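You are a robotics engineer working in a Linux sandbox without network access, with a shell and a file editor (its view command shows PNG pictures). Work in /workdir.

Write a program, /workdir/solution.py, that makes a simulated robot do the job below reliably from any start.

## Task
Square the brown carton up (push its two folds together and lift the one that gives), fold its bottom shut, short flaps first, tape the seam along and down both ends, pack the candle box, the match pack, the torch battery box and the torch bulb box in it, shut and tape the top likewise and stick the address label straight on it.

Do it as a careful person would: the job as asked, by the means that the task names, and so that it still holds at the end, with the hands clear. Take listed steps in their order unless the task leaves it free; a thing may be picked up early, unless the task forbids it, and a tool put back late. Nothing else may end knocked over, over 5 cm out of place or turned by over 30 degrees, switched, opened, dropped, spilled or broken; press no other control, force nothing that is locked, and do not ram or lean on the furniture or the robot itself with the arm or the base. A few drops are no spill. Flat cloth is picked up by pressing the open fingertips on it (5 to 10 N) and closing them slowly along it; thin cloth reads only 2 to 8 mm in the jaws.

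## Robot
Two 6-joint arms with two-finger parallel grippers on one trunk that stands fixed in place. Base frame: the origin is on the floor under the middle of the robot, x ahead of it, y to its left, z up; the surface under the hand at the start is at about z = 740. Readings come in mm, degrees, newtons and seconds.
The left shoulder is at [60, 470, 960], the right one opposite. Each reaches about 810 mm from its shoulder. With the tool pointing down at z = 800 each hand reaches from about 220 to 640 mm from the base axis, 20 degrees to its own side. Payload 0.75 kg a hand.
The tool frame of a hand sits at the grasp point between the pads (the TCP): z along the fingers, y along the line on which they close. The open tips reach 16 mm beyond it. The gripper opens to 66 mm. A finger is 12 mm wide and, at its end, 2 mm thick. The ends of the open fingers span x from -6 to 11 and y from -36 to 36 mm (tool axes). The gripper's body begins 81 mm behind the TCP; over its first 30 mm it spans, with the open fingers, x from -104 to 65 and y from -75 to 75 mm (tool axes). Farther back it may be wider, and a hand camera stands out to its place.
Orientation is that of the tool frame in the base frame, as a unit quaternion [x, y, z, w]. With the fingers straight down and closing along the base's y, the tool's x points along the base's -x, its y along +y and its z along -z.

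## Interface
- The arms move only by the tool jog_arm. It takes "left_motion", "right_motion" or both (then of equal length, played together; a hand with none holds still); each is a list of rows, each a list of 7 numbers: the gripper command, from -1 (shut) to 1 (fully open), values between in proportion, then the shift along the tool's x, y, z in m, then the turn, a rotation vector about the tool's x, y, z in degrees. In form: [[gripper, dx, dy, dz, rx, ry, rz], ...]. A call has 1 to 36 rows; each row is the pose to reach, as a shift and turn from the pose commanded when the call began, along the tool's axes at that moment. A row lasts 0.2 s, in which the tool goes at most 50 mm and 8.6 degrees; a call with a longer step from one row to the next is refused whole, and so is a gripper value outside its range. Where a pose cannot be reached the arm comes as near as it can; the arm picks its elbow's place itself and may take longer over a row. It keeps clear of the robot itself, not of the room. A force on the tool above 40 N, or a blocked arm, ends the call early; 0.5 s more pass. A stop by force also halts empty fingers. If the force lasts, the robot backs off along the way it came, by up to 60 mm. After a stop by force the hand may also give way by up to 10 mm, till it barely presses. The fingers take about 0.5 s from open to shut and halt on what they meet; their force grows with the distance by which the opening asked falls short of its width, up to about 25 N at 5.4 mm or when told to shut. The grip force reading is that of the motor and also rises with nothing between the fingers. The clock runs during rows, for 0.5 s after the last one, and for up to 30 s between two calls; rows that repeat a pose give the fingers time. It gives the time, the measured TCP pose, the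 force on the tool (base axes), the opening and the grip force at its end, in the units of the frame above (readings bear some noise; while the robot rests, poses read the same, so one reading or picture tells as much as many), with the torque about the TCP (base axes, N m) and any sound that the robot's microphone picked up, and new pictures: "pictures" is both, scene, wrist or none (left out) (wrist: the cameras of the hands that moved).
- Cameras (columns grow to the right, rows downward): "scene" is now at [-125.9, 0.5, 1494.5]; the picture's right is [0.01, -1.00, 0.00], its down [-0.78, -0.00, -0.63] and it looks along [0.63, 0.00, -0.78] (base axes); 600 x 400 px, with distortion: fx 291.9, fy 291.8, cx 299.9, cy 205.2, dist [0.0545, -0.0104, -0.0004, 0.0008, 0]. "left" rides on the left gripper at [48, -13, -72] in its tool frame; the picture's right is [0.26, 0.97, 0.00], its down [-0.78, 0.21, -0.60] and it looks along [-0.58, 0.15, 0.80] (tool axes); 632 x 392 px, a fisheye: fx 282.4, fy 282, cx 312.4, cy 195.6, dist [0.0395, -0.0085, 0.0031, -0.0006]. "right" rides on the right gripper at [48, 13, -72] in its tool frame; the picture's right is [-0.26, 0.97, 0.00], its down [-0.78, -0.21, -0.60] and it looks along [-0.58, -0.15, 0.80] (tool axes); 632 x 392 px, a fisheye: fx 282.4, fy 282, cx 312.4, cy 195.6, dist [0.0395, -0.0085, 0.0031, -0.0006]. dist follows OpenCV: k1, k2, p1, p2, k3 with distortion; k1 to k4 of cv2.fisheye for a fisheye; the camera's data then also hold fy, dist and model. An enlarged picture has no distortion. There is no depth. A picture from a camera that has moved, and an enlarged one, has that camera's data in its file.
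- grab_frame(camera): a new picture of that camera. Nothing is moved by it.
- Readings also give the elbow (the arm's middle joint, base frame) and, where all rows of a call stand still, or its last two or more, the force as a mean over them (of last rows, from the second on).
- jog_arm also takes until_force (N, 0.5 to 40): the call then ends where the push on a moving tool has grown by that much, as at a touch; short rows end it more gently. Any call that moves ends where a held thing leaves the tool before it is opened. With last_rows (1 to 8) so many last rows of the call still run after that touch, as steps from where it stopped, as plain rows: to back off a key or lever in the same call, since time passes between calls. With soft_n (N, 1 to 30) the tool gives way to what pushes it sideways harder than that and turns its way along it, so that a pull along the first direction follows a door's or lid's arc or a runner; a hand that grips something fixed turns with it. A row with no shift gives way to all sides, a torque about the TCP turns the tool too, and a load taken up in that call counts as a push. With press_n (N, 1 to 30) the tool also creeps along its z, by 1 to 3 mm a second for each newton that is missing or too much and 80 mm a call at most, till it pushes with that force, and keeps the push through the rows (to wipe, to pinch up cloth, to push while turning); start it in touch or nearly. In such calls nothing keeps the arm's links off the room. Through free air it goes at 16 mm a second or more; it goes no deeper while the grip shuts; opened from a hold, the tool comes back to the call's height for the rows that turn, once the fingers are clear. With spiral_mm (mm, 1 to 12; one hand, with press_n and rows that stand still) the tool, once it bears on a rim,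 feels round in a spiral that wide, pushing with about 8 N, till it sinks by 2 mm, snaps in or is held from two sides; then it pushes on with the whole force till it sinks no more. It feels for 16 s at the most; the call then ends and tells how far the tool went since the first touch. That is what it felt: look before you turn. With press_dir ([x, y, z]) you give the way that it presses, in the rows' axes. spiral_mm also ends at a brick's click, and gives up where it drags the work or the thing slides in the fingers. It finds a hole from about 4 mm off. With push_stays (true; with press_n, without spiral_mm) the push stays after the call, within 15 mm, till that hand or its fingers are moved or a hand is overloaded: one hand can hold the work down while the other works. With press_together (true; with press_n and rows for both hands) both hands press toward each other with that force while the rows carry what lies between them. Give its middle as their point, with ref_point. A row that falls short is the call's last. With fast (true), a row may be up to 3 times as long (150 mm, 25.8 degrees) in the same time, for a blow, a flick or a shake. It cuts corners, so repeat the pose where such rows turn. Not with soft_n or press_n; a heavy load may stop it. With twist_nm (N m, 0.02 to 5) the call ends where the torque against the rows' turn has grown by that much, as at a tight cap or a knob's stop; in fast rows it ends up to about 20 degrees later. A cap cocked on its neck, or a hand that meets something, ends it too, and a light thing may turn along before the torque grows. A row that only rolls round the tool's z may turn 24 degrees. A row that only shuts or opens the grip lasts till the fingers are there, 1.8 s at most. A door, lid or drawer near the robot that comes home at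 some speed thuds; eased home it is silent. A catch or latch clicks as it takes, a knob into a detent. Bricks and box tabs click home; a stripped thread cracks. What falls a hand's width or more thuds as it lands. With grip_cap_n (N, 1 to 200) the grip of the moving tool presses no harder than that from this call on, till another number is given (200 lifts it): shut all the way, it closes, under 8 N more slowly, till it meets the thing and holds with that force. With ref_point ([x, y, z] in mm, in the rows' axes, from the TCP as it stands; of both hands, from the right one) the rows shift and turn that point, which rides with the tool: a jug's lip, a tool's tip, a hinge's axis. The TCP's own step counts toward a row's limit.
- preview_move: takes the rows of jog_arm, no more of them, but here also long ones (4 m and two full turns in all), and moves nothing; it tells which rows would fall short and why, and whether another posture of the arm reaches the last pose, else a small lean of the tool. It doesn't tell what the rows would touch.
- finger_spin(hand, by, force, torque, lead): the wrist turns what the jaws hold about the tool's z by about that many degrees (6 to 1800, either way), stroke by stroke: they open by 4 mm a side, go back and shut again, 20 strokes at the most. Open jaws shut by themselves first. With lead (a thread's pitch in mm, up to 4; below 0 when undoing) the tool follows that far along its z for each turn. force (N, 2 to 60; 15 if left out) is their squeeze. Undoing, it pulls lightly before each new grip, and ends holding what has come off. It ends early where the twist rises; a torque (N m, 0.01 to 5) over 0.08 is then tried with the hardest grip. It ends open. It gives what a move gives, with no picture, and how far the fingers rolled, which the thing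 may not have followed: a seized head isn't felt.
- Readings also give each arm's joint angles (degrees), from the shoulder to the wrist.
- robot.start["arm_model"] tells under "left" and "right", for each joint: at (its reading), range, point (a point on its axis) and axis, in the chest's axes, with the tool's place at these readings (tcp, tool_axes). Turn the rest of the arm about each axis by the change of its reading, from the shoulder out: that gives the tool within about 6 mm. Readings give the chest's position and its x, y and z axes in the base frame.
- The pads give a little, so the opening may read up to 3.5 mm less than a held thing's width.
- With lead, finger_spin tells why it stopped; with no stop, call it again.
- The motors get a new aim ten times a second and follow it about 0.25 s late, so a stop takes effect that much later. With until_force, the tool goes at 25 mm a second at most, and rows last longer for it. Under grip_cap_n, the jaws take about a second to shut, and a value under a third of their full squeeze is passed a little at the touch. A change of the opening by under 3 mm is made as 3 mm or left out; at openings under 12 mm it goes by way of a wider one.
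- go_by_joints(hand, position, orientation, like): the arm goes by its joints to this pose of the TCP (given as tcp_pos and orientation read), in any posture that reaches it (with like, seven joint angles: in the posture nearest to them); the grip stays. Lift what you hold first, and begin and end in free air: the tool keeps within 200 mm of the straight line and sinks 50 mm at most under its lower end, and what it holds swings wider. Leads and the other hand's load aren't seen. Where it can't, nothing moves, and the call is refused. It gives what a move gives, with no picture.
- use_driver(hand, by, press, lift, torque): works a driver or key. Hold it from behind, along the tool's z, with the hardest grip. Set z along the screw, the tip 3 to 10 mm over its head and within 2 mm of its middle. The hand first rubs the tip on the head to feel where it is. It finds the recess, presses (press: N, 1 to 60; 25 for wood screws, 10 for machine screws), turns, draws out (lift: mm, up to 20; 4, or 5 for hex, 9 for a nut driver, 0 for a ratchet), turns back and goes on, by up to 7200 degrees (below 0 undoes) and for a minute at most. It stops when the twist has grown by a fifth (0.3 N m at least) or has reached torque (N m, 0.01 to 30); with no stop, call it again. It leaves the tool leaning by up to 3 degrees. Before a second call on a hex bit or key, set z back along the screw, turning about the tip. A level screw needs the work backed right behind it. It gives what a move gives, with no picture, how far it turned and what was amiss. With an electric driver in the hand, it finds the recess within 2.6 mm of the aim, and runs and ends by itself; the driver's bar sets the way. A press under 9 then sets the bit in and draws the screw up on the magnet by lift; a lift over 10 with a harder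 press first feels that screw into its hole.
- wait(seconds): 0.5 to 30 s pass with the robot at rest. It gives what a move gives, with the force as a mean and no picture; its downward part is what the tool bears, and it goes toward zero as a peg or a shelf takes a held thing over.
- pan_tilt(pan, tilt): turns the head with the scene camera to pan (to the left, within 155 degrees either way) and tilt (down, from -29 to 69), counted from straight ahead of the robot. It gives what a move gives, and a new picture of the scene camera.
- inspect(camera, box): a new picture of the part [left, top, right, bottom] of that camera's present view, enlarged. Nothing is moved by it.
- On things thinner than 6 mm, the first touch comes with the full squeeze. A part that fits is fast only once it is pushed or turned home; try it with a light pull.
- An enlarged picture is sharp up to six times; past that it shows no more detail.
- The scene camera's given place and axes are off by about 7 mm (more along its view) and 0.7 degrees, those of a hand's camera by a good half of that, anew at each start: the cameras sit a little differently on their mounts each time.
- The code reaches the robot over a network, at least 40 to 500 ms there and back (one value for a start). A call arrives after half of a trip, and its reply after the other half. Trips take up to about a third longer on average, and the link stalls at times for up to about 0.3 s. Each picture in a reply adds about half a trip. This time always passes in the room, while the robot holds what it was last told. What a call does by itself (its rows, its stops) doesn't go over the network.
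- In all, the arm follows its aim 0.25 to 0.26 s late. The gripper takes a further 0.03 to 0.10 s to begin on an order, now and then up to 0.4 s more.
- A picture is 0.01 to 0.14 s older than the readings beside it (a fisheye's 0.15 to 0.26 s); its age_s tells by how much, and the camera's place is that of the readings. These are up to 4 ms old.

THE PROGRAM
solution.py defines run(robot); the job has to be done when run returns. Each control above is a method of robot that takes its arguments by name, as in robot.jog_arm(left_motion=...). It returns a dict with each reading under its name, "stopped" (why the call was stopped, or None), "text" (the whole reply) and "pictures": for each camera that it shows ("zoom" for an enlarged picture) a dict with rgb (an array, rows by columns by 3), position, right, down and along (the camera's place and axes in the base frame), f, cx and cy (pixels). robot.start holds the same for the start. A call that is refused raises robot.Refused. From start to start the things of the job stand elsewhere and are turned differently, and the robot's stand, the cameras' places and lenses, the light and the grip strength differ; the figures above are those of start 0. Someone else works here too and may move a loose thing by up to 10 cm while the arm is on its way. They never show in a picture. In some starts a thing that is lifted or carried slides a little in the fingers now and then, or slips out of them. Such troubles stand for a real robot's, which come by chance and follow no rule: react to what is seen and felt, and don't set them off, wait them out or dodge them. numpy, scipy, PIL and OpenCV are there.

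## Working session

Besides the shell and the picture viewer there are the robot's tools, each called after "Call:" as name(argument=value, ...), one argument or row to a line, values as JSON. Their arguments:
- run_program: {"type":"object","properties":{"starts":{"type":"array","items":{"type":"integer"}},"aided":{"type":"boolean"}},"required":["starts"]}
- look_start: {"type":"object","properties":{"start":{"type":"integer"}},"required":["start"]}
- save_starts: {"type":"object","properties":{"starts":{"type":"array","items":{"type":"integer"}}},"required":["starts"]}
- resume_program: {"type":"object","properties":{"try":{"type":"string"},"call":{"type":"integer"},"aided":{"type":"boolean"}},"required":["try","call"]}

Start 0 reads:
time: 0.0
left_tcp_pos: [351.6, 17.8, 1021.1]
left_orientation: [0.004, 1.0, 0.006, -0.005]
left_force: [-0.6, 1.2, -1.4]
left_wrist_torque: [-0.05, -0.05, 0.0]
left_width: 66.0
left_finger_force: 0.0
left_joint angles: [57.1, 45.8, 0.0, 25.9, 0.2, 109.3, 56.7]
left_elbow: [198.8, 255.1, 1127.1]
right_tcp_pos: [388.1, -408.3, 1012.1]
right_orientation: [0.0, 1.0, -0.002, -0.006]
right_force: [0.0, 0.0, -0.3]
right_wrist_torque: [-0.04, 0.03, -0.03]
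right_width: 66.0
right_finger_force: 0.1
right_joint angles: [10.7, -3.5, 0.0, 103.4, -0.1, 80.9, 10.7]
right_elbow: [100.0, -462.0, 1263.0]
chest position: [0.0, -0.1, 959.9]
chest axes: [[1.0, 0.0, 0.0], [0.0, 1.0, 0.0], [0.0, 0.0, 1.0]]
head pan, tilt: [0.4, 51.0]
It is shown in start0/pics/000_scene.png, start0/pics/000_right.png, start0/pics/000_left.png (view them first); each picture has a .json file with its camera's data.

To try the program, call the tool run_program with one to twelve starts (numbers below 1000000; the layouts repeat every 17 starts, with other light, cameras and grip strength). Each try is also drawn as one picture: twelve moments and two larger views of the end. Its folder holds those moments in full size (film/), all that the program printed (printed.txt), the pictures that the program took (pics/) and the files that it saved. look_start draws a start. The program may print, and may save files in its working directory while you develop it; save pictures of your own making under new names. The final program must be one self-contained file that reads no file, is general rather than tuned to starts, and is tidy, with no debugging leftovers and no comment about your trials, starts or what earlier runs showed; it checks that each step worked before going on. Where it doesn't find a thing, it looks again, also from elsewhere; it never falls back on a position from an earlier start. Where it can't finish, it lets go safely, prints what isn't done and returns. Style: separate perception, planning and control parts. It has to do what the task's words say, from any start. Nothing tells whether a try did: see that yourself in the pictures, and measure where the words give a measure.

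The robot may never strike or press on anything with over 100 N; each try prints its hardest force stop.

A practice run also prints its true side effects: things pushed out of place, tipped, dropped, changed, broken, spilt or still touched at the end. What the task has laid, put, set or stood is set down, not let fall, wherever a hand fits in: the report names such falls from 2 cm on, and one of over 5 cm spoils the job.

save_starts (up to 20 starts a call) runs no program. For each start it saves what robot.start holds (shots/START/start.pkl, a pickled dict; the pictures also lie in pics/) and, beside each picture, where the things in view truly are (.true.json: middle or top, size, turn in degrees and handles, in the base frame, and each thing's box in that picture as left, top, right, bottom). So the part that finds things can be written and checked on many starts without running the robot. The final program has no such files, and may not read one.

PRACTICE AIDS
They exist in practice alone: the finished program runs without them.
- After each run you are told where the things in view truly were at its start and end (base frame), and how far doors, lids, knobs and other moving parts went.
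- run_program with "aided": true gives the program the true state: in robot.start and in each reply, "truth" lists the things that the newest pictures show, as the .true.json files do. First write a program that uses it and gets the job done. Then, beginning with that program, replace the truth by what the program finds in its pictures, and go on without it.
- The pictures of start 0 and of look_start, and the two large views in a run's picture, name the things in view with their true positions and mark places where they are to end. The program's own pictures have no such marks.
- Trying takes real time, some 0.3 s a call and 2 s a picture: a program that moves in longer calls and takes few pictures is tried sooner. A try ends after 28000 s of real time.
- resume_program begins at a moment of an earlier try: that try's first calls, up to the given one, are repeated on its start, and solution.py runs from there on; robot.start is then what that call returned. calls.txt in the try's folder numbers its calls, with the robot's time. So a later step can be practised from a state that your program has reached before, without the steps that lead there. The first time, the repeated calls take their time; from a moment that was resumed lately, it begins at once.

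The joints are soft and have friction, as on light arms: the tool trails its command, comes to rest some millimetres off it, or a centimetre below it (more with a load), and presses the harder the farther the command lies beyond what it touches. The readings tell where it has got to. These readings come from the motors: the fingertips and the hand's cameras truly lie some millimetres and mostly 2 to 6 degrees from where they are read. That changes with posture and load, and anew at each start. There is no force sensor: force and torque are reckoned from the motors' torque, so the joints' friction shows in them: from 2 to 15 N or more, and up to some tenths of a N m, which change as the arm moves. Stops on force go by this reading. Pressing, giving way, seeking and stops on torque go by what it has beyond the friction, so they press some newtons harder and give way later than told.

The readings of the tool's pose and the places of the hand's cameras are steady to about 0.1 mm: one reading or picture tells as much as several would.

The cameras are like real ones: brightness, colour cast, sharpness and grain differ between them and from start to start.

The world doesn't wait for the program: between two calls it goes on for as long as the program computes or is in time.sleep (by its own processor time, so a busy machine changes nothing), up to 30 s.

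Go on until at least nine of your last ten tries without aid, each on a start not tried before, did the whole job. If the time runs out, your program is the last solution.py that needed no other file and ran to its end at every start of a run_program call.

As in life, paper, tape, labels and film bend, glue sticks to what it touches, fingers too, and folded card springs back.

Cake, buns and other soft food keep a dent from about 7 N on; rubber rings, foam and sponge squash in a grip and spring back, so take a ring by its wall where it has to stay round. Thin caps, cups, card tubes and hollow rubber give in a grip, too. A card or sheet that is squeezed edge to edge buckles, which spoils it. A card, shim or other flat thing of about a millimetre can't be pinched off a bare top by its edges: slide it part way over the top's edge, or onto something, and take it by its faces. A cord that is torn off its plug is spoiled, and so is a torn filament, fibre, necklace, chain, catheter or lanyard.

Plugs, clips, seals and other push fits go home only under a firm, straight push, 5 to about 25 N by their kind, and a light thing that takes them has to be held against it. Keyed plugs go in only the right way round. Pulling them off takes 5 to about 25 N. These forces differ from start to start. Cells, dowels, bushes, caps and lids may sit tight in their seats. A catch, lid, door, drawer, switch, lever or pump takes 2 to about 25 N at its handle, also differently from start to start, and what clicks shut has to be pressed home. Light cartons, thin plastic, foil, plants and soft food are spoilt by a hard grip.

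```bash
cd /workdir; ls -laR . | head -50; cat start0/pics/*.json; nproc; free -g; python3 -c "import cv2, numpy, scipy; print(cv2.__version__, numpy.__version__, scipy.__version__)"
```

```text
.:
total 16
drwxr-xr-x  4 agent agent 4096 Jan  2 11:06 .
drwxr-xr-x 22 root  root  4096 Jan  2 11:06 ..
drwxr-xr-x  2 agent agent 4096 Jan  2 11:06 pics
drwxr-xr-x  3 agent agent 4096 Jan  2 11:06 start0

./pics:
total 8
drwxr-xr-x 2 agent agent 4096 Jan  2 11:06 .
drwxr-xr-x 4 agent agent 4096 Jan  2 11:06 ..

./start0:
total 12
drwxr-xr-x 3 agent agent 4096 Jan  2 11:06 .
drwxr-xr-x 4 agent agent 4096 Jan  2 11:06 ..
drwxr-xr-x 2 agent agent 4096 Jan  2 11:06 pics

./start0/pics:
total 952
drwxr-xr-x 2 agent agent   4096 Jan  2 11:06 .
drwxr-xr-x 3 agent agent   4096 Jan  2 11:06 ..
-rw-r--r-- 1 agent agent    267 Jan  1  1970 000_left.json
-rw-r--r-- 1 agent agent 326713 Jan  1  1970 000_left.png
-rw-r--r-- 1 agent agent    276 Jan  1  1970 000_right.json
-rw-r--r-- 1 agent agent 348039 Jan  1  1970 000_right.png
-rw-r--r-- 1 agent agent    271 Jan  1  1970 000_scene.json
-rw-r--r-- 1 agent agent 277698 Jan  1  1970 000_scene.png
{"position": [304.5, 4.5, 1094.5], "right": [-0.2506, 0.968, 0.0133], "down": [0.784, 0.1948, 0.5895], "along": [0.568, 0.1581, -0.8077], "f": 282.4, "cx": 312.4, "cy": 195.6, "fy": 282.0, "dist": [0.0395, -0.0085, 0.0031, -0.0006], "model": "fisheye", "age_s": 0.19}{"position": [339.1, -396.0, 1084.7], "right": [0.2538, 0.9672, -0.0082], "down": [0.7837, -0.2007, 0.5879], "along": [0.5669, -0.1557, -0.8089], "f": 282.4, "cx": 312.4, "cy": 195.6, "fy": 282.0, "dist": [0.0395, -0.0085, 0.0031, -0.0006], "model": "fisheye", "age_s": 0.244}{"position": [-125.9, 0.5, 1494.5], "right": [0.0061, -1.0, 0.0], "down": [-0.7773, -0.0048, -0.6291], "along": [0.6291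, 0.0039, -0.7773], "f": 291.9, "cx": 299.9, "cy": 205.2, "fy": 291.8, "dist": [0.0545, -0.0104, -0.0004, 0.0008, 0], "model": "radial", "age_s": 0.032}2
               total        used        free      shared  buff/cache   available
Mem:               3           0           3           0           0           3
Swap:              0           0           0
4.12.0 2.3.5 1.16.1
```

View /workdir/start0/pics/000_scene.png

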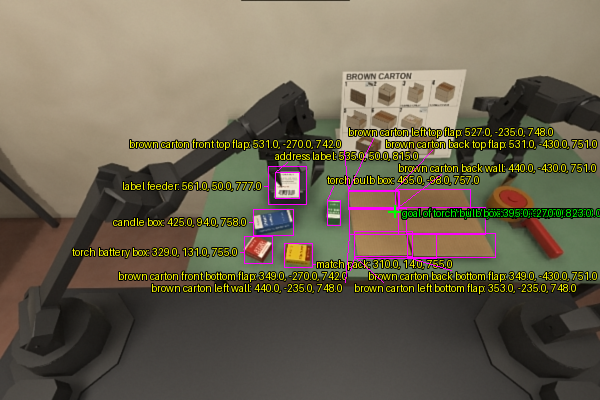

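View /workdir/start0/pics/000_right.png

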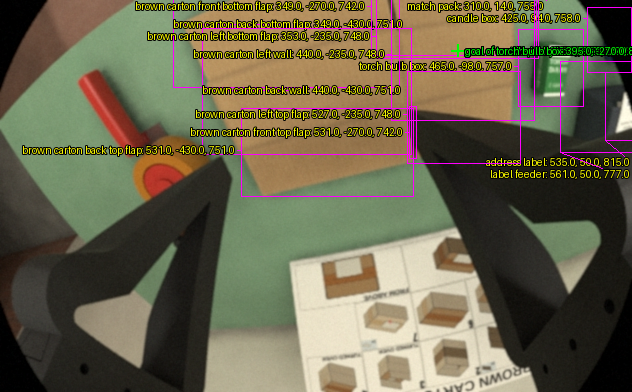

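View /workdir/start0/pics/000_left.png

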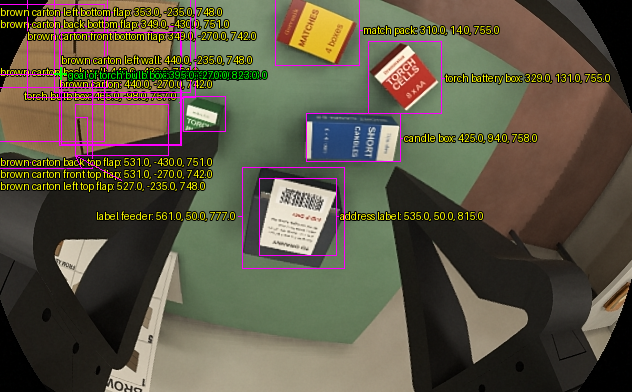

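Call:
save_starts(
  starts=[0,1,2,3,4,5,6,7,8,9,10,11,12,13,14,15,16],
)

```text
shots/0: start.pkl, pics/000_scene.true.json, pics/000_right.true.json, pics/000_left.true.json
shots/1: start.pkl, pics/000_scene.true.json, pics/000_right.true.json, pics/000_left.true.json
shots/2: start.pkl, pics/000_scene.true.json, pics/000_right.true.json, pics/000_left.true.json
shots/3: start.pkl, pics/000_scene.true.json, pics/000_right.true.json, pics/000_left.true.json
shots/4: start.pkl, pics/000_scene.true.json, pics/000_right.true.json, pics/000_left.true.json
shots/5: start.pkl, pics/000_scene.true.json, pics/000_right.true.json, pics/000_left.true.json
shots/6: start.pkl, pics/000_scene.true.json, pics/000_right.true.json, pics/000_left.true.json
shots/7: start.pkl, pics/000_scene.true.json, pics/000_right.true.json, pics/000_left.true.json
shots/8: start.pkl, pics/000_scene.true.json, pics/000_right.true.json, pics/000_left.true.json
shots/9: start.pkl, pics/000_scene.true.json, pics/000_right.true.json, pics/000_left.true.json
shots/10: start.pkl, pics/000_scene.true.json, pics/000_right.true.json, pics/000_left.true.json
shots/11: start.pkl, pics/000_scene.true.json, pics/000_right.true.json, pics/000_left.true.json
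shots/12: start.pkl, pics/000_scene.true.json, pics/000_right.true.json, pics/000_left.true.json
shots/13: start.pkl, pics/000_scene.true.json, pics/000_right.true.json, pics/000_left.true.json
shots/14: start.pkl, pics/000_scene.true.json, pics/000_right.true.json, pics/000_left.true.json
shots/15: start.pkl, pics/000_scene.true.json, pics/000_right.true.json, pics/000_left.true.json
shots/16: start.pkl, pics/000_scene.true.json, pics/000_right.true.json, pics/000_left.true.json
```

```bash
cd /workdir; ls -R . | head -60
```

```text
.:
pics
shots
start0

./pics:

./shots:
0
1
10
11
12
13
14
15
16
2
3
4
5
6
7
8
9

./shots/0:
pics
start.pkl

./shots/0/pics:
000_left.json
000_left.png
000_left.true.json
000_right.json
000_right.png
000_right.true.json
000_scene.json
000_scene.png
000_scene.true.json

./shots/1:
pics
start.pkl

./shots/1/pics:
000_left.json
000_left.png
000_left.true.json
000_right.json
000_right.png
000_right.true.json
000_scene.json
000_scene.png
000_scene.true.json

./shots/10:
pics
start.pkl
```

```bash
cd /workdir; cat shots/0/pics/000_scene.true.json; echo; python3 -c "
import pickle
d=pickle.load(open('shots/0/start.pkl','rb'))
for k,v in d.items():
    if k=='pictures':
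        for c,p in v.items(): print(c,{a:(b if a!='rgb' else b.shape) for a,b in p.items()})
    else: print(k,':',v)
"
```

```text
{"time_s": 0.0, "things": [{"name": "brown carton", "centre": [440.0, -270.0, 742.0], "size": [230.0, 101.0, 4.0], "yaw": -90.0, "tilt": 0, "foot_top_z": [740.0, 743.0]}, {"name": "candle box", "centre": [425.0, 94.0, 758.0], "size": [50.0, 115.0, 36.0], "yaw": 14.0, "tilt": 0, "foot_top_z": [740.0, 776.0], "box": [253, 209, 293, 235]}, {"name": "brown carton inside", "top": [395.0, -270.0, 823.0], "size": [218.0, 148.0], "yaw": -90.0}, {"name": "match pack", "centre": [310.0, 14.0, 755.0], "size": [52.0, 74.0, 30.0], "yaw": 174.0, "tilt": 0, "foot_top_z": [740.0, 770.0], "box": [284, 243, 312, 267]}, {"name": "torch battery box", "centre": [329.0, 131.0, 755.0], "size": [54.0, 60.0, 31.0], "yaw": 153.0, "tilt": 0, "foot_top_z": [740.0, 771.0], "box": [244, 236, 272, 263]}, {"name": "torch bulb box", "centre": [465.0, -98.0, 757.0], "size": [40.0, 70.0, 34.0], "yaw": 85.0, "tilt": 0, "foot_top_z": [740.0, 774.0], "box": [327, 200, 340, 225]}, {"name": "address label", "centre": [535.0, 50.0, 815.0], "size": [76.0, 114.0, 0.0], "yaw": -90.0, "tilt": 0, "foot_top_z": [814.0, 816.0], "box": [275, 172, 299, 198]}, {"name": "brown carton back bottom flap", "centre": [349.0, -430.0, 751.0], "handles": [[316.0, -467.0, 751.0]], "moves": "turns", "axis": [0.0, -1.0, 0.0], "pivot": [389.0, -430.0, 751.0], "now": 0.0, "shut_open": [90.0, 0.0], "box": [407, 233, 495, 257]}, {"name": "brown carton back wall", "centre": [440.0, -430.0, 751.0], "moves": "turns", "axis": [-1.0, 0.0, 0.0], "pivot": [440.0, -545.0, 749.0], "now": 178.0, "shut_open": [90.0, 0.0], "box": [398, 207, 485, 234]}, {"name": "brown carton back top flap", "centre": [531.0, -430.0, 751.0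], "handles": [[564.0, -430.0, 751.0]], "moves": "turns", "axis": [0.0, 1.0, 0.0], "pivot": [491.0, -430.0, 751.0], "now": 0.0, "shut_open": [90.0, 0.0], "box": [395, 189, 470, 207]}, {"name": "brown carton front bottom flap", "centre": [349.0, -270.0, 742.0], "handles": [[316.0, -233.0, 742.0]], "moves": "turns", "axis": [0.0, 1.0, 0.0], "pivot": [389.0, -270.0, 742.0], "now": 0.0, "shut_open": [90.0, 0.0], "box": [354, 234, 436, 258]}, {"name": "brown carton left bottom flap", "centre": [353.0, -235.0, 748.0], "handles": [[320.0, -261.0, 749.0]], "moves": "turns", "axis": [0.0, -1.0, 0.03], "pivot": [393.0, -235.0, 748.0], "now": 0.0, "shut_open": [90.0, 0.0], "box": [354, 231, 412, 256]}, {"name": "brown carton left wall", "centre": [440.0, -235.0, 748.0], "moves": "turns", "axis": [-1.0, 0.0, 0.0], "pivot": [440.0, -315.0, 749.0], "now": 2.0, "shut_open": [90.0, 0.0], "box": [349, 208, 406, 234]}, {"name": "label feeder", "centre": [561.0, 50.0, 777.0], "size": [120.0, 118.0, 75.0], "yaw": -90.0, "tilt": 0, "foot_top_z": [740.0, 815.0], "box": [268, 166, 306, 204]}, {"name": "brown carton front top flap", "centre": [531.0, -270.0, 742.0], "handles": [[564.0, -270.0, 742.0]], "moves": "turns", "axis": [0.0, -1.0, 0.0], "pivot": [491.0, -270.0, 742.0], "now": 0.0, "shut_open": [90.0, 0.0], "box": [348, 191, 399, 207]}, {"name": "brown carton left top flap", "centre": [527.0, -235.0, 748.0], "handles": [[560.0, -235.0, 748.0]], "moves": "turns", "axis": [0.0, 1.0, -0.03], "pivot": [487.0, -235.0, 748.0], "now": 0.0, "shut_open": [90.0, 0.0], "box": [348, 190, 398, 209]}]}
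stopped : None
text : time: 0.0
left_tcp_pos: [351.6, 17.8, 1021.1]
left_orientation: [0.004, 1.0, 0.006, -0.005]
left_force: [-0.6, 1.2, -1.4]
left_wrist_torque: [-0.05, -0.05, 0.0]
left_width: 66.0
left_finger_force: 0.0
left_joint angles: [57.1, 45.8, 0.0, 25.9, 0.2, 109.3, 56.7]
left_elbow: [198.8, 255.1, 1127.1]
right_tcp_pos: [388.1, -408.3, 1012.1]
right_orientation: [0.0, 1.0, -0.002, -0.006]
right_force: [0.0, 0.0, -0.3]
right_wrist_torque: [-0.04, 0.03, -0.03]
right_width: 66.0
right_finger_force: 0.1
right_joint angles: [10.7, -3.5, 0.0, 103.4, -0.1, 80.9, 10.7]
right_elbow: [100.0, -462.0, 1263.0]
chest position: [0.0, -0.1, 959.9]
chest axes: [[1.0, 0.0, 0.0], [0.0, 1.0, 0.0], [0.0, 0.0, 1.0]]
head pan, tilt: [0.4, 51.0]
time : 0.0
left_tcp_pos : [351.6, 17.8, 1021.1]
left_orientation : [0.004, 1.0, 0.006, -0.005]
left_force : [-0.6, 1.2, -1.4]
left_wrist_torque : [-0.05, -0.05, 0.0]
left_width : 66.0
left_finger_force : 0.0
left_joint angles : [57.1, 45.8, 0.0, 25.9, 0.2, 109.3, 56.7]
left_elbow : [198.8, 255.1, 1127.1]
right_tcp_pos : [388.1, -408.3, 1012.1]
right_orientation : [0.0, 1.0, -0.002, -0.006]
right_force : [0.0, 0.0, -0.3]
right_wrist_torque : [-0.04, 0.03, -0.03]
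right_width : 66.0
right_finger_force : 0.1
right_joint angles : [10.7, -3.5, 0.0, 103.4, -0.1, 80.9, 10.7]
right_elbow : [100.0, -462.0, 1263.0]
chest position : [0.0, -0.1, 959.9]
chest axes : [[1.0, 0.0, 0.0], [0.0, 1.0, 0.0], [0.0, 0.0, 1.0]]
head pan, tilt : [0.4, 51.0]
scene {'position': array([-1.2590e+02,  5.0000e-01,  1.4945e+03]), 'right': array([ 0.0061, -1.    ,  0.    ]), 'down': array([-0.7773, -0.0048, -0.6291]), 'along': array([ 0.6291,  0.0039, -0.7773]), 'f': 291.9, 'cx': 299.9, 'cy': 205.2, 'fy': 291.8, 'dist': array([ 0.0545, -0.0104, -0.0004,  0.0008,  0.    ]), 'model': 'radial', 'age_s': 0.032, 'rgb': (400, 600, 3)}
right {'position': array([ 339.1, -396. , 1084.7]), 'right': array([ 0.2538,  0.9672, -0.0082]), 'down': array([ 0.7837, -0.2007,  0.5879]), 'along': array([ 0.5669, -0.1557, -0.8089]), 'f': 282.4, 'cx': 312.4, 'cy': 195.6, 'fy': 282.0, 'dist': array([ 0.0395, -0.0085,  0.0031, -0.0006]), 'model': 'fisheye', 'age_s': 0.244, 'rgb': (392, 632, 3)}
left {'position': array([ 304.5,    4.5, 1094.5]), 'right': array([-0.2506,  0.968 ,  0.0133]), 'down': array([0.784 , 0.1948, 0.5895]), 'along': array([ 0.568 ,  0.1581, -0.8077]), 'f': 282.4, 'cx': 312.4, 'cy': 195.6, 'fy': 282.0, 'dist': array([ 0.0395, -0.0085,  0.0031, -0.0006]), 'model': 'fisheye', 'age_s': 0.19, 'rgb': (392, 632, 3)}
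arm_model : {'left': {'at': [57.12, 45.78, 0.0, 25.9, 0.2, 109.29, 56.74], 'range': [[-175.0, 175.0], [-104.0, 70.0], [0.0, 0.0], [2.0, 178.0], [-175.0, 175.0], [-105.0, 126.0], [-175.0, 175.0]], 'point': [[60.0, 470.0, -48.0], [60.0, 470.0, 0.0], [60.0, 470.0, 0.0], [199.2, 254.6, 166.6], [302.3, 95.1, 229.4], [353.8, 15.4, 260.9], [352.6, 16.7, 156.2]], 'axis': [[0.0, 0.0, -1.0], [0.8398, 0.5428, 0.0], [0.0, 0.0, 0.0], [0.8398, 0.5428, 0.0], [-0.5153, 0.7972, -0.3144], [0.8404, 0.5419, -0.0034], [0.0119, -0.0122, 0.9999]], 'slides': [False, False, False, False, False, False, False], 'tcp': [351.5, 17.8, 61.2], 'tool_axes': [[-0.9999, 0.007, 0.0112], [0.0072, 0.9999, 0.0121], [-0.0111, 0.0122, -0.9999]]}, 'right': {'at': [10.72, -3.52, 0.0, 103.35, -0.05, 80.93, 10.65], 'range': [[-175.0, 175.0], [-104.0, 70.0], [0.0, 0.0], [2.0, 178.0], [-175.0, 175.0], [-105.0, 126.0], [-175.0, 175.0]], 'point': [[60.0, -470.0, -48.1], [60.0, -470.0, 0.0], [60.0, -470.0, 0.0], [100.3, -462.4, 303.1], [293.9, -425.7, 269.0], [390.7, -407.4, 251.9], [389.4, -407.7, 147.1]], 'axis': [[0.0, 0.0, 1.0], [-0.186, 0.9825, 0.0], [0.0, 0.0, 0.0], [-0.186, 0.9825, 0.0], [0.9681, 0.1833, -0.1707], [-0.1862, 0.9825, -0.0009], [-0.0128, -0.0034, -0.9999]], 'slides': [False, False, False, False, False, False, False], 'tcp': [388.2, -408.1, 52.2], 'tool_axes': [[-0.9999, -0.0005, 0.012], [-0.0006, 1.0, -0.0033], [-0.012, -0.0034, -0.9999]]}}
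```

```bash
cd /workdir; python3 -c "
from PIL import Image
W=Image.new('RGB',(1800,1200))
for i in range(9):
    W.paste(Image.open(f'shots/{i}/pics/000_scene.png'),((i%3)*600,(i//3)*400))
W.save('m0.png')
W=Image.new('RGB',(1800,1200))
for i in range(8):
    W.paste(Image.open(f'shots/{i+9}/pics/000_scene.png'),((i%3)*600,(i//3)*400))
W.save('m1.png')
"
```

```text
(no output)
```

View /workdir/m0.png

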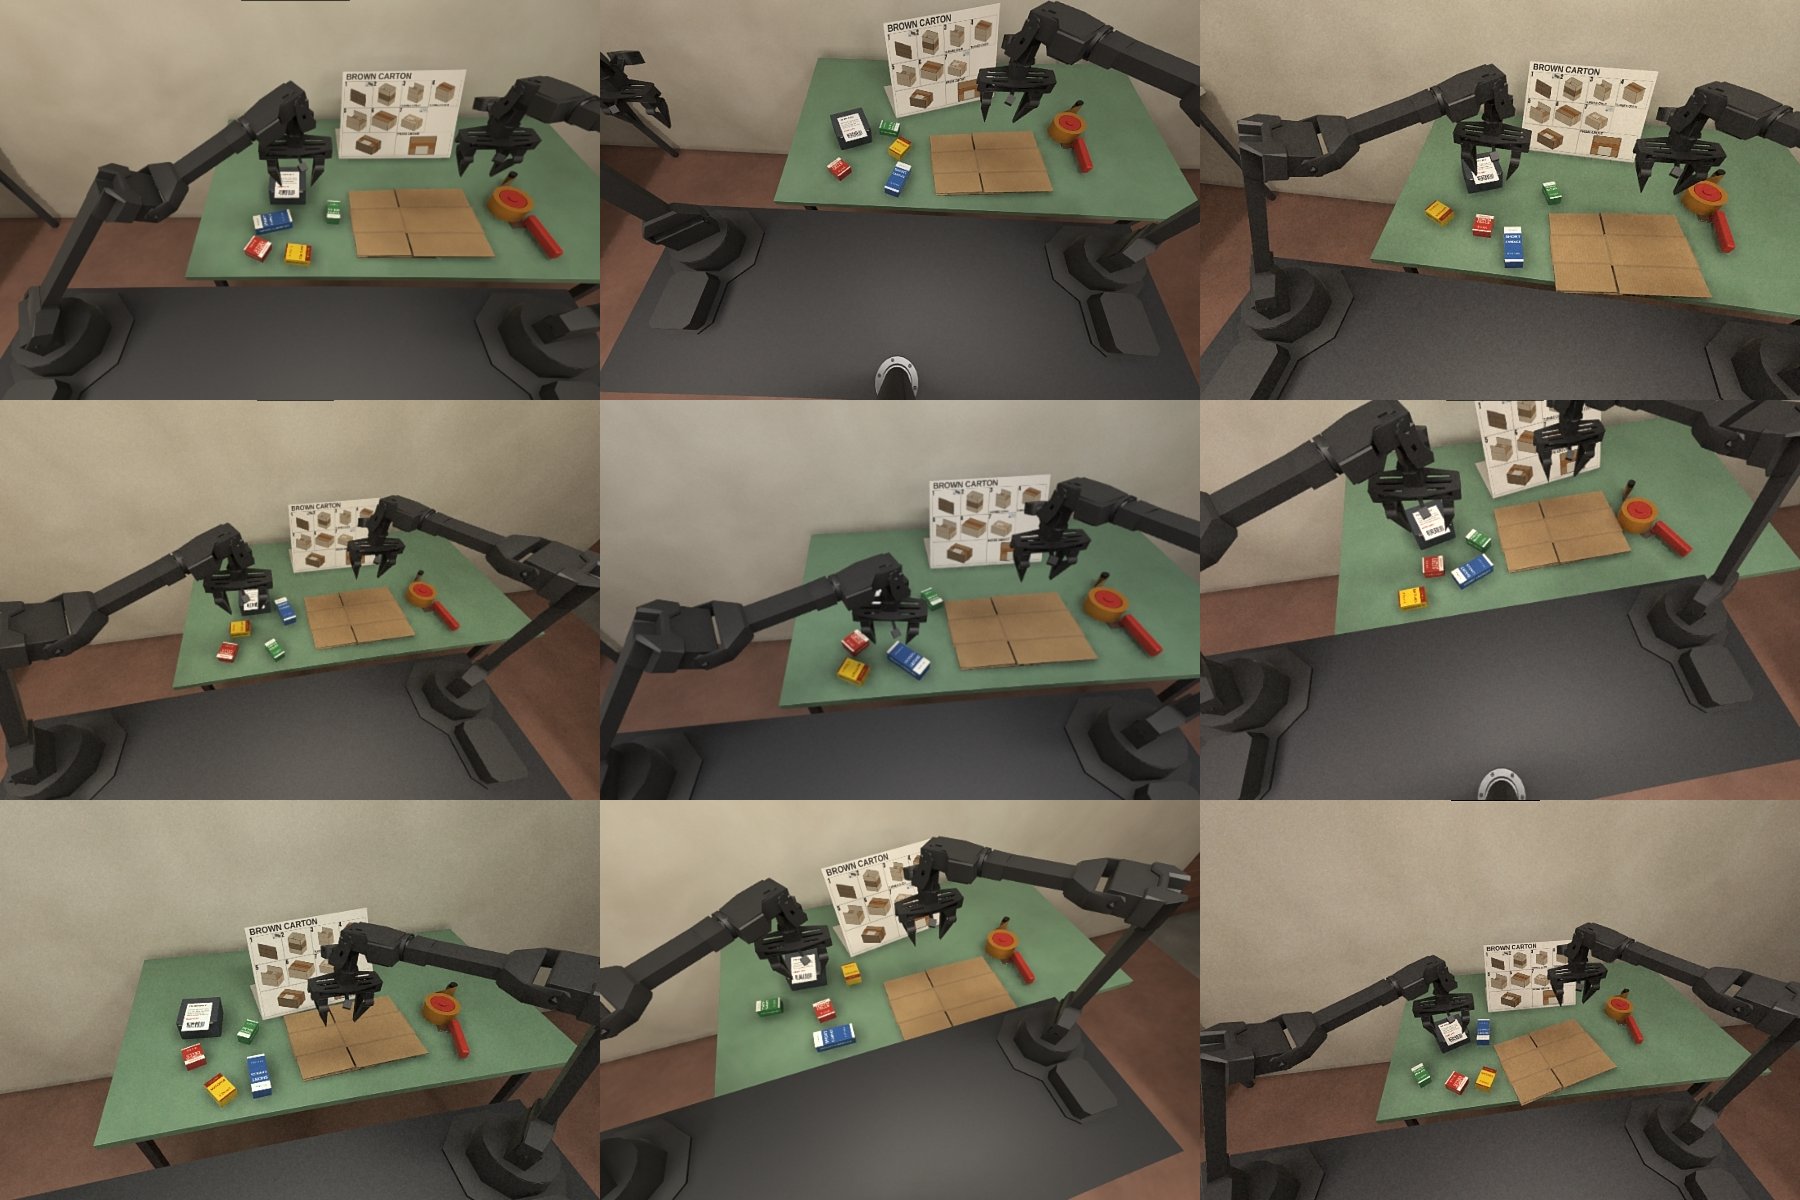

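View /workdir/m1.png

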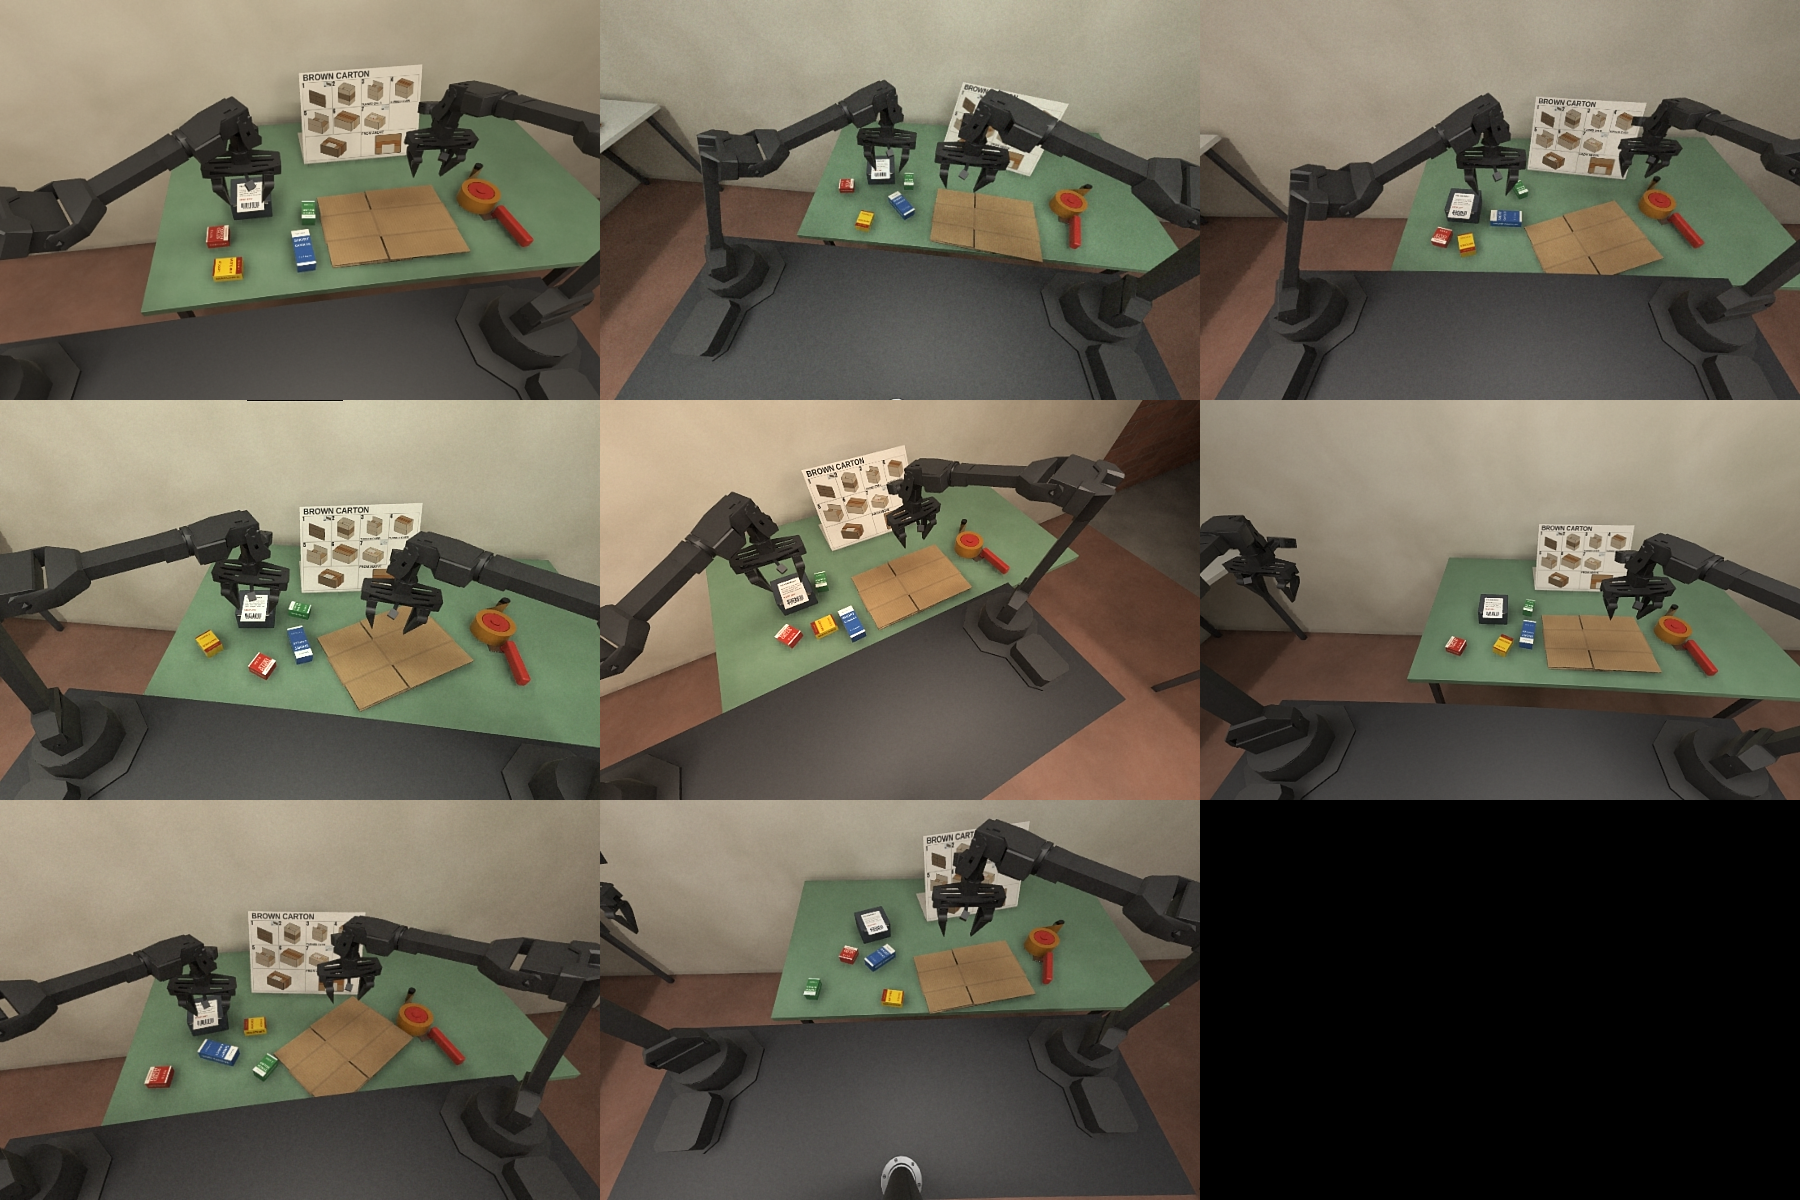

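```bash
cd /workdir; python3 -c "
import json,pickle
for i in range(17):
    T={}
    for c in ('scene','left','right'):
        for t in json.load(open(f'shots/{i}/pics/000_{c}.true.json'))['things']: T[t['name']]=t
    d=pickle.load(open(f'shots/{i}/start.pkl','rb'))
    print(i,'L',d['left_tcp_pos'],'R',d['right_tcp_pos'],'head',d['head pan, tilt'],'cam',d['pictures']['scene']['position'],d['pictures']['scene']['f'], d['chest position'])
    s=''
    for n,t in T.items():
        if 'moves' in t: continue
        s+=' | %s %s %s %s'%(n[:14],[int(x) for x in t.get('centre',t.get('top'))],[int(x) for x in t['size']] if i<3 else '',t['yaw'])
    print('   ',s)
"
cat > solution.py <<'E'
import numpy as np
def run(robot):
    r=robot.inspect(camera='scene',box=[330,60,480,160])
    r=robot.inspect(camera='scene',box=[470,160,590,265])
    r=robot.inspect(camera='right',box=[280,210,520,392])
    r=robot.inspect(camera='right',box=[50,50,250,230])
    r=robot.inspect(camera='left',box=[220,150,370,280])
    print(r['text'])
    print({k:(v if k!='rgb' else v.shape) for k,v in r['pictures']['zoom'].items()})
E
```

```text
0 L [351.6, 17.8, 1021.1] R [388.1, -408.3, 1012.1] head [0.4, 51.0] cam [-1.2590e+02  5.0000e-01  1.4945e+03] 291.9 [0.0, -0.1, 959.9]
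     | brown carton [440, -270, 742] [230, 101, 4] -90.0 | candle box [425, 94, 758] [50, 115, 36] 14.0 | brown carton i [395, -270, 823] [218, 148] -90.0 | match pack [310, 14, 755] [52, 74, 30] 174.0 | torch battery  [329, 131, 755] [54, 60, 31] 153.0 | torch bulb box [465, -98, 757] [40, 70, 34] 85.0 | address label [535, 50, 815] [76, 114, 0] -90.0 | label feeder [561, 50, 777] [120, 118, 75] -90.0
1 L [356.2, 675.7, 959.3] R [354.3, -219.9, 1036.8] head [2.5, 62.0] cam [-138.8    2.9 1480.1] 255.8 [-0.1, -0.3, 960.2]
     | candle box [346, 26, 758] [50, 115, 36] -110.0 | brown carton i [394, -207, 823] [218, 148] -86.0 | match pack [483, 26, 755] [52, 74, 30] -123.0 | torch battery  [378, 230, 755] [54, 60, 31] -41.0 | torch bulb box [573, 69, 757] [40, 70, 34] 169.0 | address label [517, 196, 815] [76, 114, 0] -67.0
2 L [341.4, 89.4, 1033.3] R [358.6, -262.0, 1020.8] head [7.8, 49.2] cam [-124.7   11.2 1497.1] 301.4 [0.0, -0.2, 960.1]
     | brown carton [360, -188, 742] [230, 101, 4] -84.0 | candle box [331, 35, 758] [50, 115, 36] -82.0 | brown carton i [316, -192, 823] [218, 148] -84.0 | match pack [423, 274, 755] [52, 74, 30] 151.0 | torch battery  [394, 131, 755] [54, 60, 31] -91.0 | torch bulb box [554, -69, 757] [40, 70, 34] -68.0 | address label [573, 160, 815] [76, 114, 0] -67.0 | label feeder [596, 170, 777] [120, 118, 75] -67.0
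3 L [284.4, 46.0, 1042.8] R [379.7, -313.5, 1031.0] head [-9.5, 48.5] cam [-124.4  -13.7 1498. ] 234.5 [-0.2, -0.1, 959.8]
     | brown carton [440, -270, 742]  -90.0 | candle box [497, -68, 758]  -76.0 | brown carton i [395, -270, 823]  -90.0 | match pack [437, 113, 755]  179.0 | torch battery  [341, 155, 755]  71.0 | torch bulb box [322, -9, 757]  -62.0 | address label [535, 50, 815]  -90.0 | label feeder [561, 50, 777]  -90.0
4 L [286.7, -15.5, 947.0] R [383.4, -362.1, 1020.2] head [-5.5, 47.2] cam [-122.4   -8.2 1499.9] 307.3 [0.1, -0.0, 960.0]
     | candle box [343, -64, 758]  137.0 | brown carton i [395, -320, 823]  -90.0 | match pack [321, 88, 755]  153.0 | torch battery  [417, 84, 755]  -140.0 | torch bulb box [571, -166, 757]  114.0 | address label [535, 0, 815]  -90.0 | label feeder [561, 0, 777]  -90.0 | red tape gun [454, -713, 769]  5.0
5 L [281.2, 63.9, 1045.3] R [441.3, -269.9, 989.1] head [-10.3, 62.7] cam [-140.9  -12.  1479.2] 290.8 [-0.0, 0.2, 959.9]
     | candle box [348, -15, 758]  25.0 | brown carton i [422, -234, 823]  -89.0 | match pack [288, 163, 755]  -177.0 | torch battery  [387, 97, 755]  178.0 | torch bulb box [458, -49, 757]  -45.0 | address label [506, 84, 815]  -74.0 | label feeder [531, 91, 777]  -74.0 | carton leaflet [780, -315, 873]  -79.0
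6 L [367.5, 659.4, 970.7] R [358.4, -213.2, 999.2] head [-11.3, 43.2] cam [-120.   -17.4 1506.1] 315.8 [-0.0, 0.1, 959.9]
     | candle box [404, -17, 758]  93.0 | brown carton i [465, -243, 823]  -87.0 | match pack [381, 86, 755]  -55.0 | torch battery  [506, 161, 755]  106.0 | torch bulb box [572, -1, 757]  60.0 | address label [612, 143, 815]  -96.0 | carton leaflet [752, -246, 873]  -82.0
7 L [346.4, 62.3, 1004.3] R [338.1, -245.1, 1028.5] head [-17.8, 55.1] cam [-130.5  -24.6 1483.5] 276.9 [0.1, -0.1, 959.8]
     | brown carton [330, -265, 742]  -90.0 | candle box [289, 45, 758]  -2.0 | brown carton i [285, -265, 823]  -90.0 | match pack [525, -58, 755]  92.0 | torch battery  [397, 58, 755]  -83.0 | torch bulb box [463, 220, 757]  -5.0 | address label [541, 89, 815]  -95.0 | label feeder [566, 87, 777]  -95.0
8 L [345.2, 68.1, 1007.1] R [377.0, -281.9, 1053.7] head [-8.6, 42.4] cam [-118.6  -13.4 1507.2] 235.2 [0.0, 0.2, 959.9]
     | brown carton [386, -202, 742]  -76.0 | candle box [552, -28, 758]  83.0 | brown carton i [342, -213, 823]  -76.0 | match pack [333, -21, 755]  -117.0 | torch battery  [332, 80, 755]  147.0 | torch bulb box [379, 204, 757]  -61.0 | address label [518, 92, 815]  -68.0 | label feeder [542, 101, 777]  -68.0
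9 L [349.4, 41.2, 1007.0] R [415.6, -399.0, 972.3] head [-7.8, 47.6] cam [-123.2  -11.5 1499.3] 315.5 [-0.2, 0.0, 959.9]
     | brown carton [440, -270, 742]  -90.0 | candle box [365, -85, 758]  -88.0 | brown carton i [395, -270, 823]  -90.0 | match pack [333, 119, 755]  178.0 | torch battery  [444, 150, 755]  180.0 | torch bulb box [498, -119, 757]  83.0 | address label [535, 50, 815]  -90.0 | label feeder [561, 50, 777]  -90.0
10 L [343.2, 79.0, 1038.6] R [265.4, -113.5, 1078.4] head [6.8, 53.6] cam [-129.2    9.3 1490.8] 224.1 [-0.1, 0.0, 960.1]
     | brown carton [394, -195, 742]  -96.0 | candle box [416, 52, 758]  -49.0 | brown carton i [349, -190, 823]  -96.0 | match pack [328, 184, 755]  82.0 | torch battery  [498, 296, 755]  -171.0 | torch bulb box [551, 32, 757]  94.0 | address label [558, 154, 815]  -82.0 | label feeder [584, 158, 777]  -82.0
11 L [286.2, 29.9, 1065.8] R [438.1, -386.2, 983.6] head [1.9, 50.2] cam [-125.     2.6 1495.6] 245.0 [0.1, -0.0, 959.8]
     | brown carton [311, -217, 742]  -70.0 | candle box [426, 0, 758]  -2.0 | brown carton i [269, -232, 823]  -70.0 | match pack [312, 136, 755]  105.0 | torch battery  [340, 227, 755]  75.0 | torch bulb box [577, -56, 757]  115.0 | address label [440, 162, 815]  -94.0 | red tape gun [462, -585, 769]  13.0 | label feeder [466, 160, 777]  -94.0
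12 L [316.6, 157.2, 1029.0] R [322.2, -143.4, 1003.1] head [7.1, 46.1] cam [-121.6   10.6 1501.5] 290.9 [0.0, -0.1, 959.8]
     | brown carton [402, -144, 742]  -60.0 | candle box [418, 69, 758]  112.0 | brown carton i [363, -166, 823]  -60.0 | match pack [393, 349, 755]  137.0 | torch battery  [331, 168, 755]  157.0 | torch bulb box [561, 84, 757]  -10.0 | address label [504, 223, 815]  -83.0 | label feeder [530, 226, 777]  -83.0
13 L [350.9, 32.0, 1004.7] R [365.2, -340.3, 982.7] head [-26.5, 55.7] cam [-139.1  -33.9 1487.9] 249.7 [-0.3, 0.3, 960.0]
     | brown carton [390, -270, 742]  -90.0 | candle box [315, -85, 758]  -88.0 | brown carton i [345, -270, 823]  -90.0 | match pack [348, 0, 755]  2.0 | torch battery  [366, 112, 755]  -55.0 | torch bulb box [538, -49, 757]  79.0 | address label [485, 50, 815]  -90.0 | label feeder [511, 50, 777]  -90.0
14 L [384.6, 632.6, 1033.1] R [335.5, -306.0, 1050.0] head [2.7, 44.0] cam [-119.1    4.1 1504.8] 242.2 [0.1, -0.1, 960.1]
     | candle box [500, -91, 758]  80.0 | brown carton i [445, -270, 823]  -90.0 | match pack [443, 4, 755]  -116.0 | torch battery  [432, 182, 755]  -18.0 | torch bulb box [651, -103, 757]  76.0 | address label [585, 50, 815]  -90.0
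15 L [381.6, 167.2, 970.5] R [370.5, -190.8, 987.4] head [-7.0, 47.4] cam [-122.8  -10.3 1499.6] 275.5 [0.1, 0.1, 960.1]
     | brown carton [333, -149, 742]  -56.0 | candle box [396, 187, 758]  156.0 | brown carton i [296, -174, 823]  -56.0 | match pack [491, 72, 755]  0.0 | torch battery  [335, 352, 755]  -5.0 | torch bulb box [324, 43, 757]  48.0 | address label [516, 227, 815]  -83.0 | label feeder [542, 230, 777]  -83.0
16 L [358.9, 676.4, 1042.1] R [313.3, -163.2, 1060.0] head [-2.3, 60.5] cam [-136.9   -2.9 1481.9] 241.4 [-0.2, 0.0, 960.1]
     | candle box [490, 55, 758]  -141.0 | brown carton i [348, -214, 823]  -81.0 | match pack [305, 10, 755]  -9.0 | torch battery  [511, 178, 755]  -110.0 | torch bulb box [353, 296, 757]  84.0 | address label [622, 75, 815]  -72.0
```

Call:
run_program(
  starts=[0],
  aided=true,
)

```text
start 0: the program ran to its end; ended at 1 s after 5 calls; force stops 0; side effects: none; picture: runs/002_start0/film.png
truly, at the start (base frame, mm): brown carton middle [440.0, -270.0, 742.0], turned -90.0 degrees; candle box middle [425.0, 94.0, 758.0], turned 14.0 degrees; brown carton inside top [395.0, -270.0, 823.0], turned -90.0 degrees; match pack middle [310.0, 14.0, 755.0], turned 174.0 degrees; torch battery box middle [329.0, 131.0, 755.0], turned 153.0 degrees; torch bulb box middle [465.0, -98.0, 757.0], turned 85.0 degrees; address label middle [535.0, 50.0, 815.0], turned -90.0 degrees; brown carton back bottom flap middle [349.0, -430.0, 751.0], turned to 0.0 degrees (shut 90.0, open 0.0); brown carton back wall middle [440.0, -430.0, 751.0], turned to 178.0 degrees (shut 90.0, open 0.0); brown carton back top flap middle [531.0, -430.0, 751.0], turned to 0.0 degrees (shut 90.0, open 0.0); brown carton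 front bottom flap middle [349.0, -270.0, 742.0], turned to 0.0 degrees (shut 90.0, open 0.0); brown carton left bottom flap middle [353.0, -235.0, 748.0], turned to 0.0 degrees (shut 90.0, open 0.0); brown carton left wall middle [440.0, -235.0, 748.0], turned to 2.0 degrees (shut 90.0, open 0.0); label feeder middle [561.0, 50.0, 777.0], turned -90.0 degrees; brown carton front top flap middle [531.0, -270.0, 742.0], turned to 0.0 degrees (shut 90.0, open 0.0); brown carton left top flap middle [527.0, -235.0, 748.0], turned to 0.0 degrees (shut 90.0, open 0.0)
truly, at the end (base frame, mm): brown carton middle [440.0, -270.0, 742.0], turned -90.0 degrees; candle box middle [425.0, 94.0, 758.0], turned 14.0 degrees; brown carton inside top [395.0, -270.0, 823.0], turned -90.0 degrees; match pack middle [310.0, 14.0, 755.0], turned 174.0 degrees; torch battery box middle [329.0, 131.0, 755.0], turned 153.0 degrees; torch bulb box middle [465.0, -98.0, 757.0], turned 85.0 degrees; address label middle [535.0, 50.0, 815.0], turned -90.0 degrees; brown carton back bottom flap middle [349.0, -430.0, 751.0], turned to 0.0 degrees (shut 90.0, open 0.0); brown carton back wall middle [440.0, -430.0, 751.0], turned to 178.0 degrees (shut 90.0, open 0.0); brown carton back top flap middle [531.0, -430.0, 751.0], turned to 0.0 degrees (shut 90.0, open 0.0); brown carton front bottom flap middle [349.0, -270.0, 742.0], turned to 0.0 degrees (shut 90.0, open 0.0); brown carton left bottom flap middle [353.0, -235.0, 748.0], turned to 0.0 degrees (shut 90.0, open 0.0); brown carton left wall middle [440.0, -235.0, 748.0], turned to 2.0 degrees (shut 90.0, open 0.0); label feeder middle [561.0, 50.0, 777.0], turned -90.0 degrees; brown carton front top flap middle [531.0, -270.0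, 742.0], turned to 0.0 degrees (shut 90.0, open 0.0); brown carton left top flap middle [527.0, -235.0, 748.0], turned to 0.0 degrees (shut 90.0, open 0.0)
truly, parts that move: brown carton back bottom flap turns from 90 (shut) to 0 (open) degrees: 0 at the start, 0 to 0 on the way, 0 at the end; brown carton back wall turns from 90 (shut) to 0 (open) degrees: 178 at the start, 178 to 178 on the way, 178 at the end; brown carton back top flap turns from 90 (shut) to 0 (open) degrees: 0 at the start, 0 to 0 on the way, 0 at the end; brown carton front bottom flap turns from 90 (shut) to 0 (open) degrees: 0 at the start, 0 to 0 on the way, 0 at the end; brown carton left bottom flap turns from 90 (shut) to 0 (open) degrees: 0 at the start, 0 to 0 on the way, 0 at the end; brown carton left wall turns from 90 (shut) to 0 (open) degrees: 2 at the start, 2 to 2 on the way, 2 at the end; brown carton front top flap turns from 90 (shut) to 0 (open) degrees: 0 at the start, 0 to 0 on the way, 0 at the end; brown carton left top flap turns from 90 (shut) to 0 (open) degrees: 0 at the start, 0 to 0 on the way, 0 at the end
4.00 times; it has an f, cx and cy of its own
{'position': array([ 304.2,    5.1, 1096.7]), 'right': array([-0.2504,  0.9681,  0.0112]), 'down': array([0.7834, 0.1958, 0.5899]), 'along': array([ 0.5688,  0.1565, -0.8074]), 'f': 1129.0, 'cx': 392.3, 'cy': 231.6, 'age_s': 0.182, 'rgb': (632, 632, 3)}
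```

```bash
cd /workdir; ls -R runs; cat runs/002_start0/calls.txt
```

```text
runs:
002_start0

runs/002_start0:
calls.txt
film
film.png
pics
printed.txt
solution.py

runs/002_start0/film:
00_0s.png
01_0s.png
02_0s.png
03_0s.png
04_0s.png
05_0s.png
06_1s.png
07_1s.png
08_1s.png
09_1s.png
10_1s.png
11_1s.png

runs/002_start0/pics:
000_left.json
000_left.png
000_right.json
000_right.png
000_scene.json
000_scene.png
001_zoom.json
001_zoom.png
002_zoom.json
002_zoom.png
003_zoom.json
003_zoom.png
004_zoom.json
004_zoom.png
005_zoom.json
005_zoom.png
1 0.1 s inspect
2 0.4 s inspect
3 0.7 s inspect
4 0.9 s inspect
5 1.2 s inspect
```

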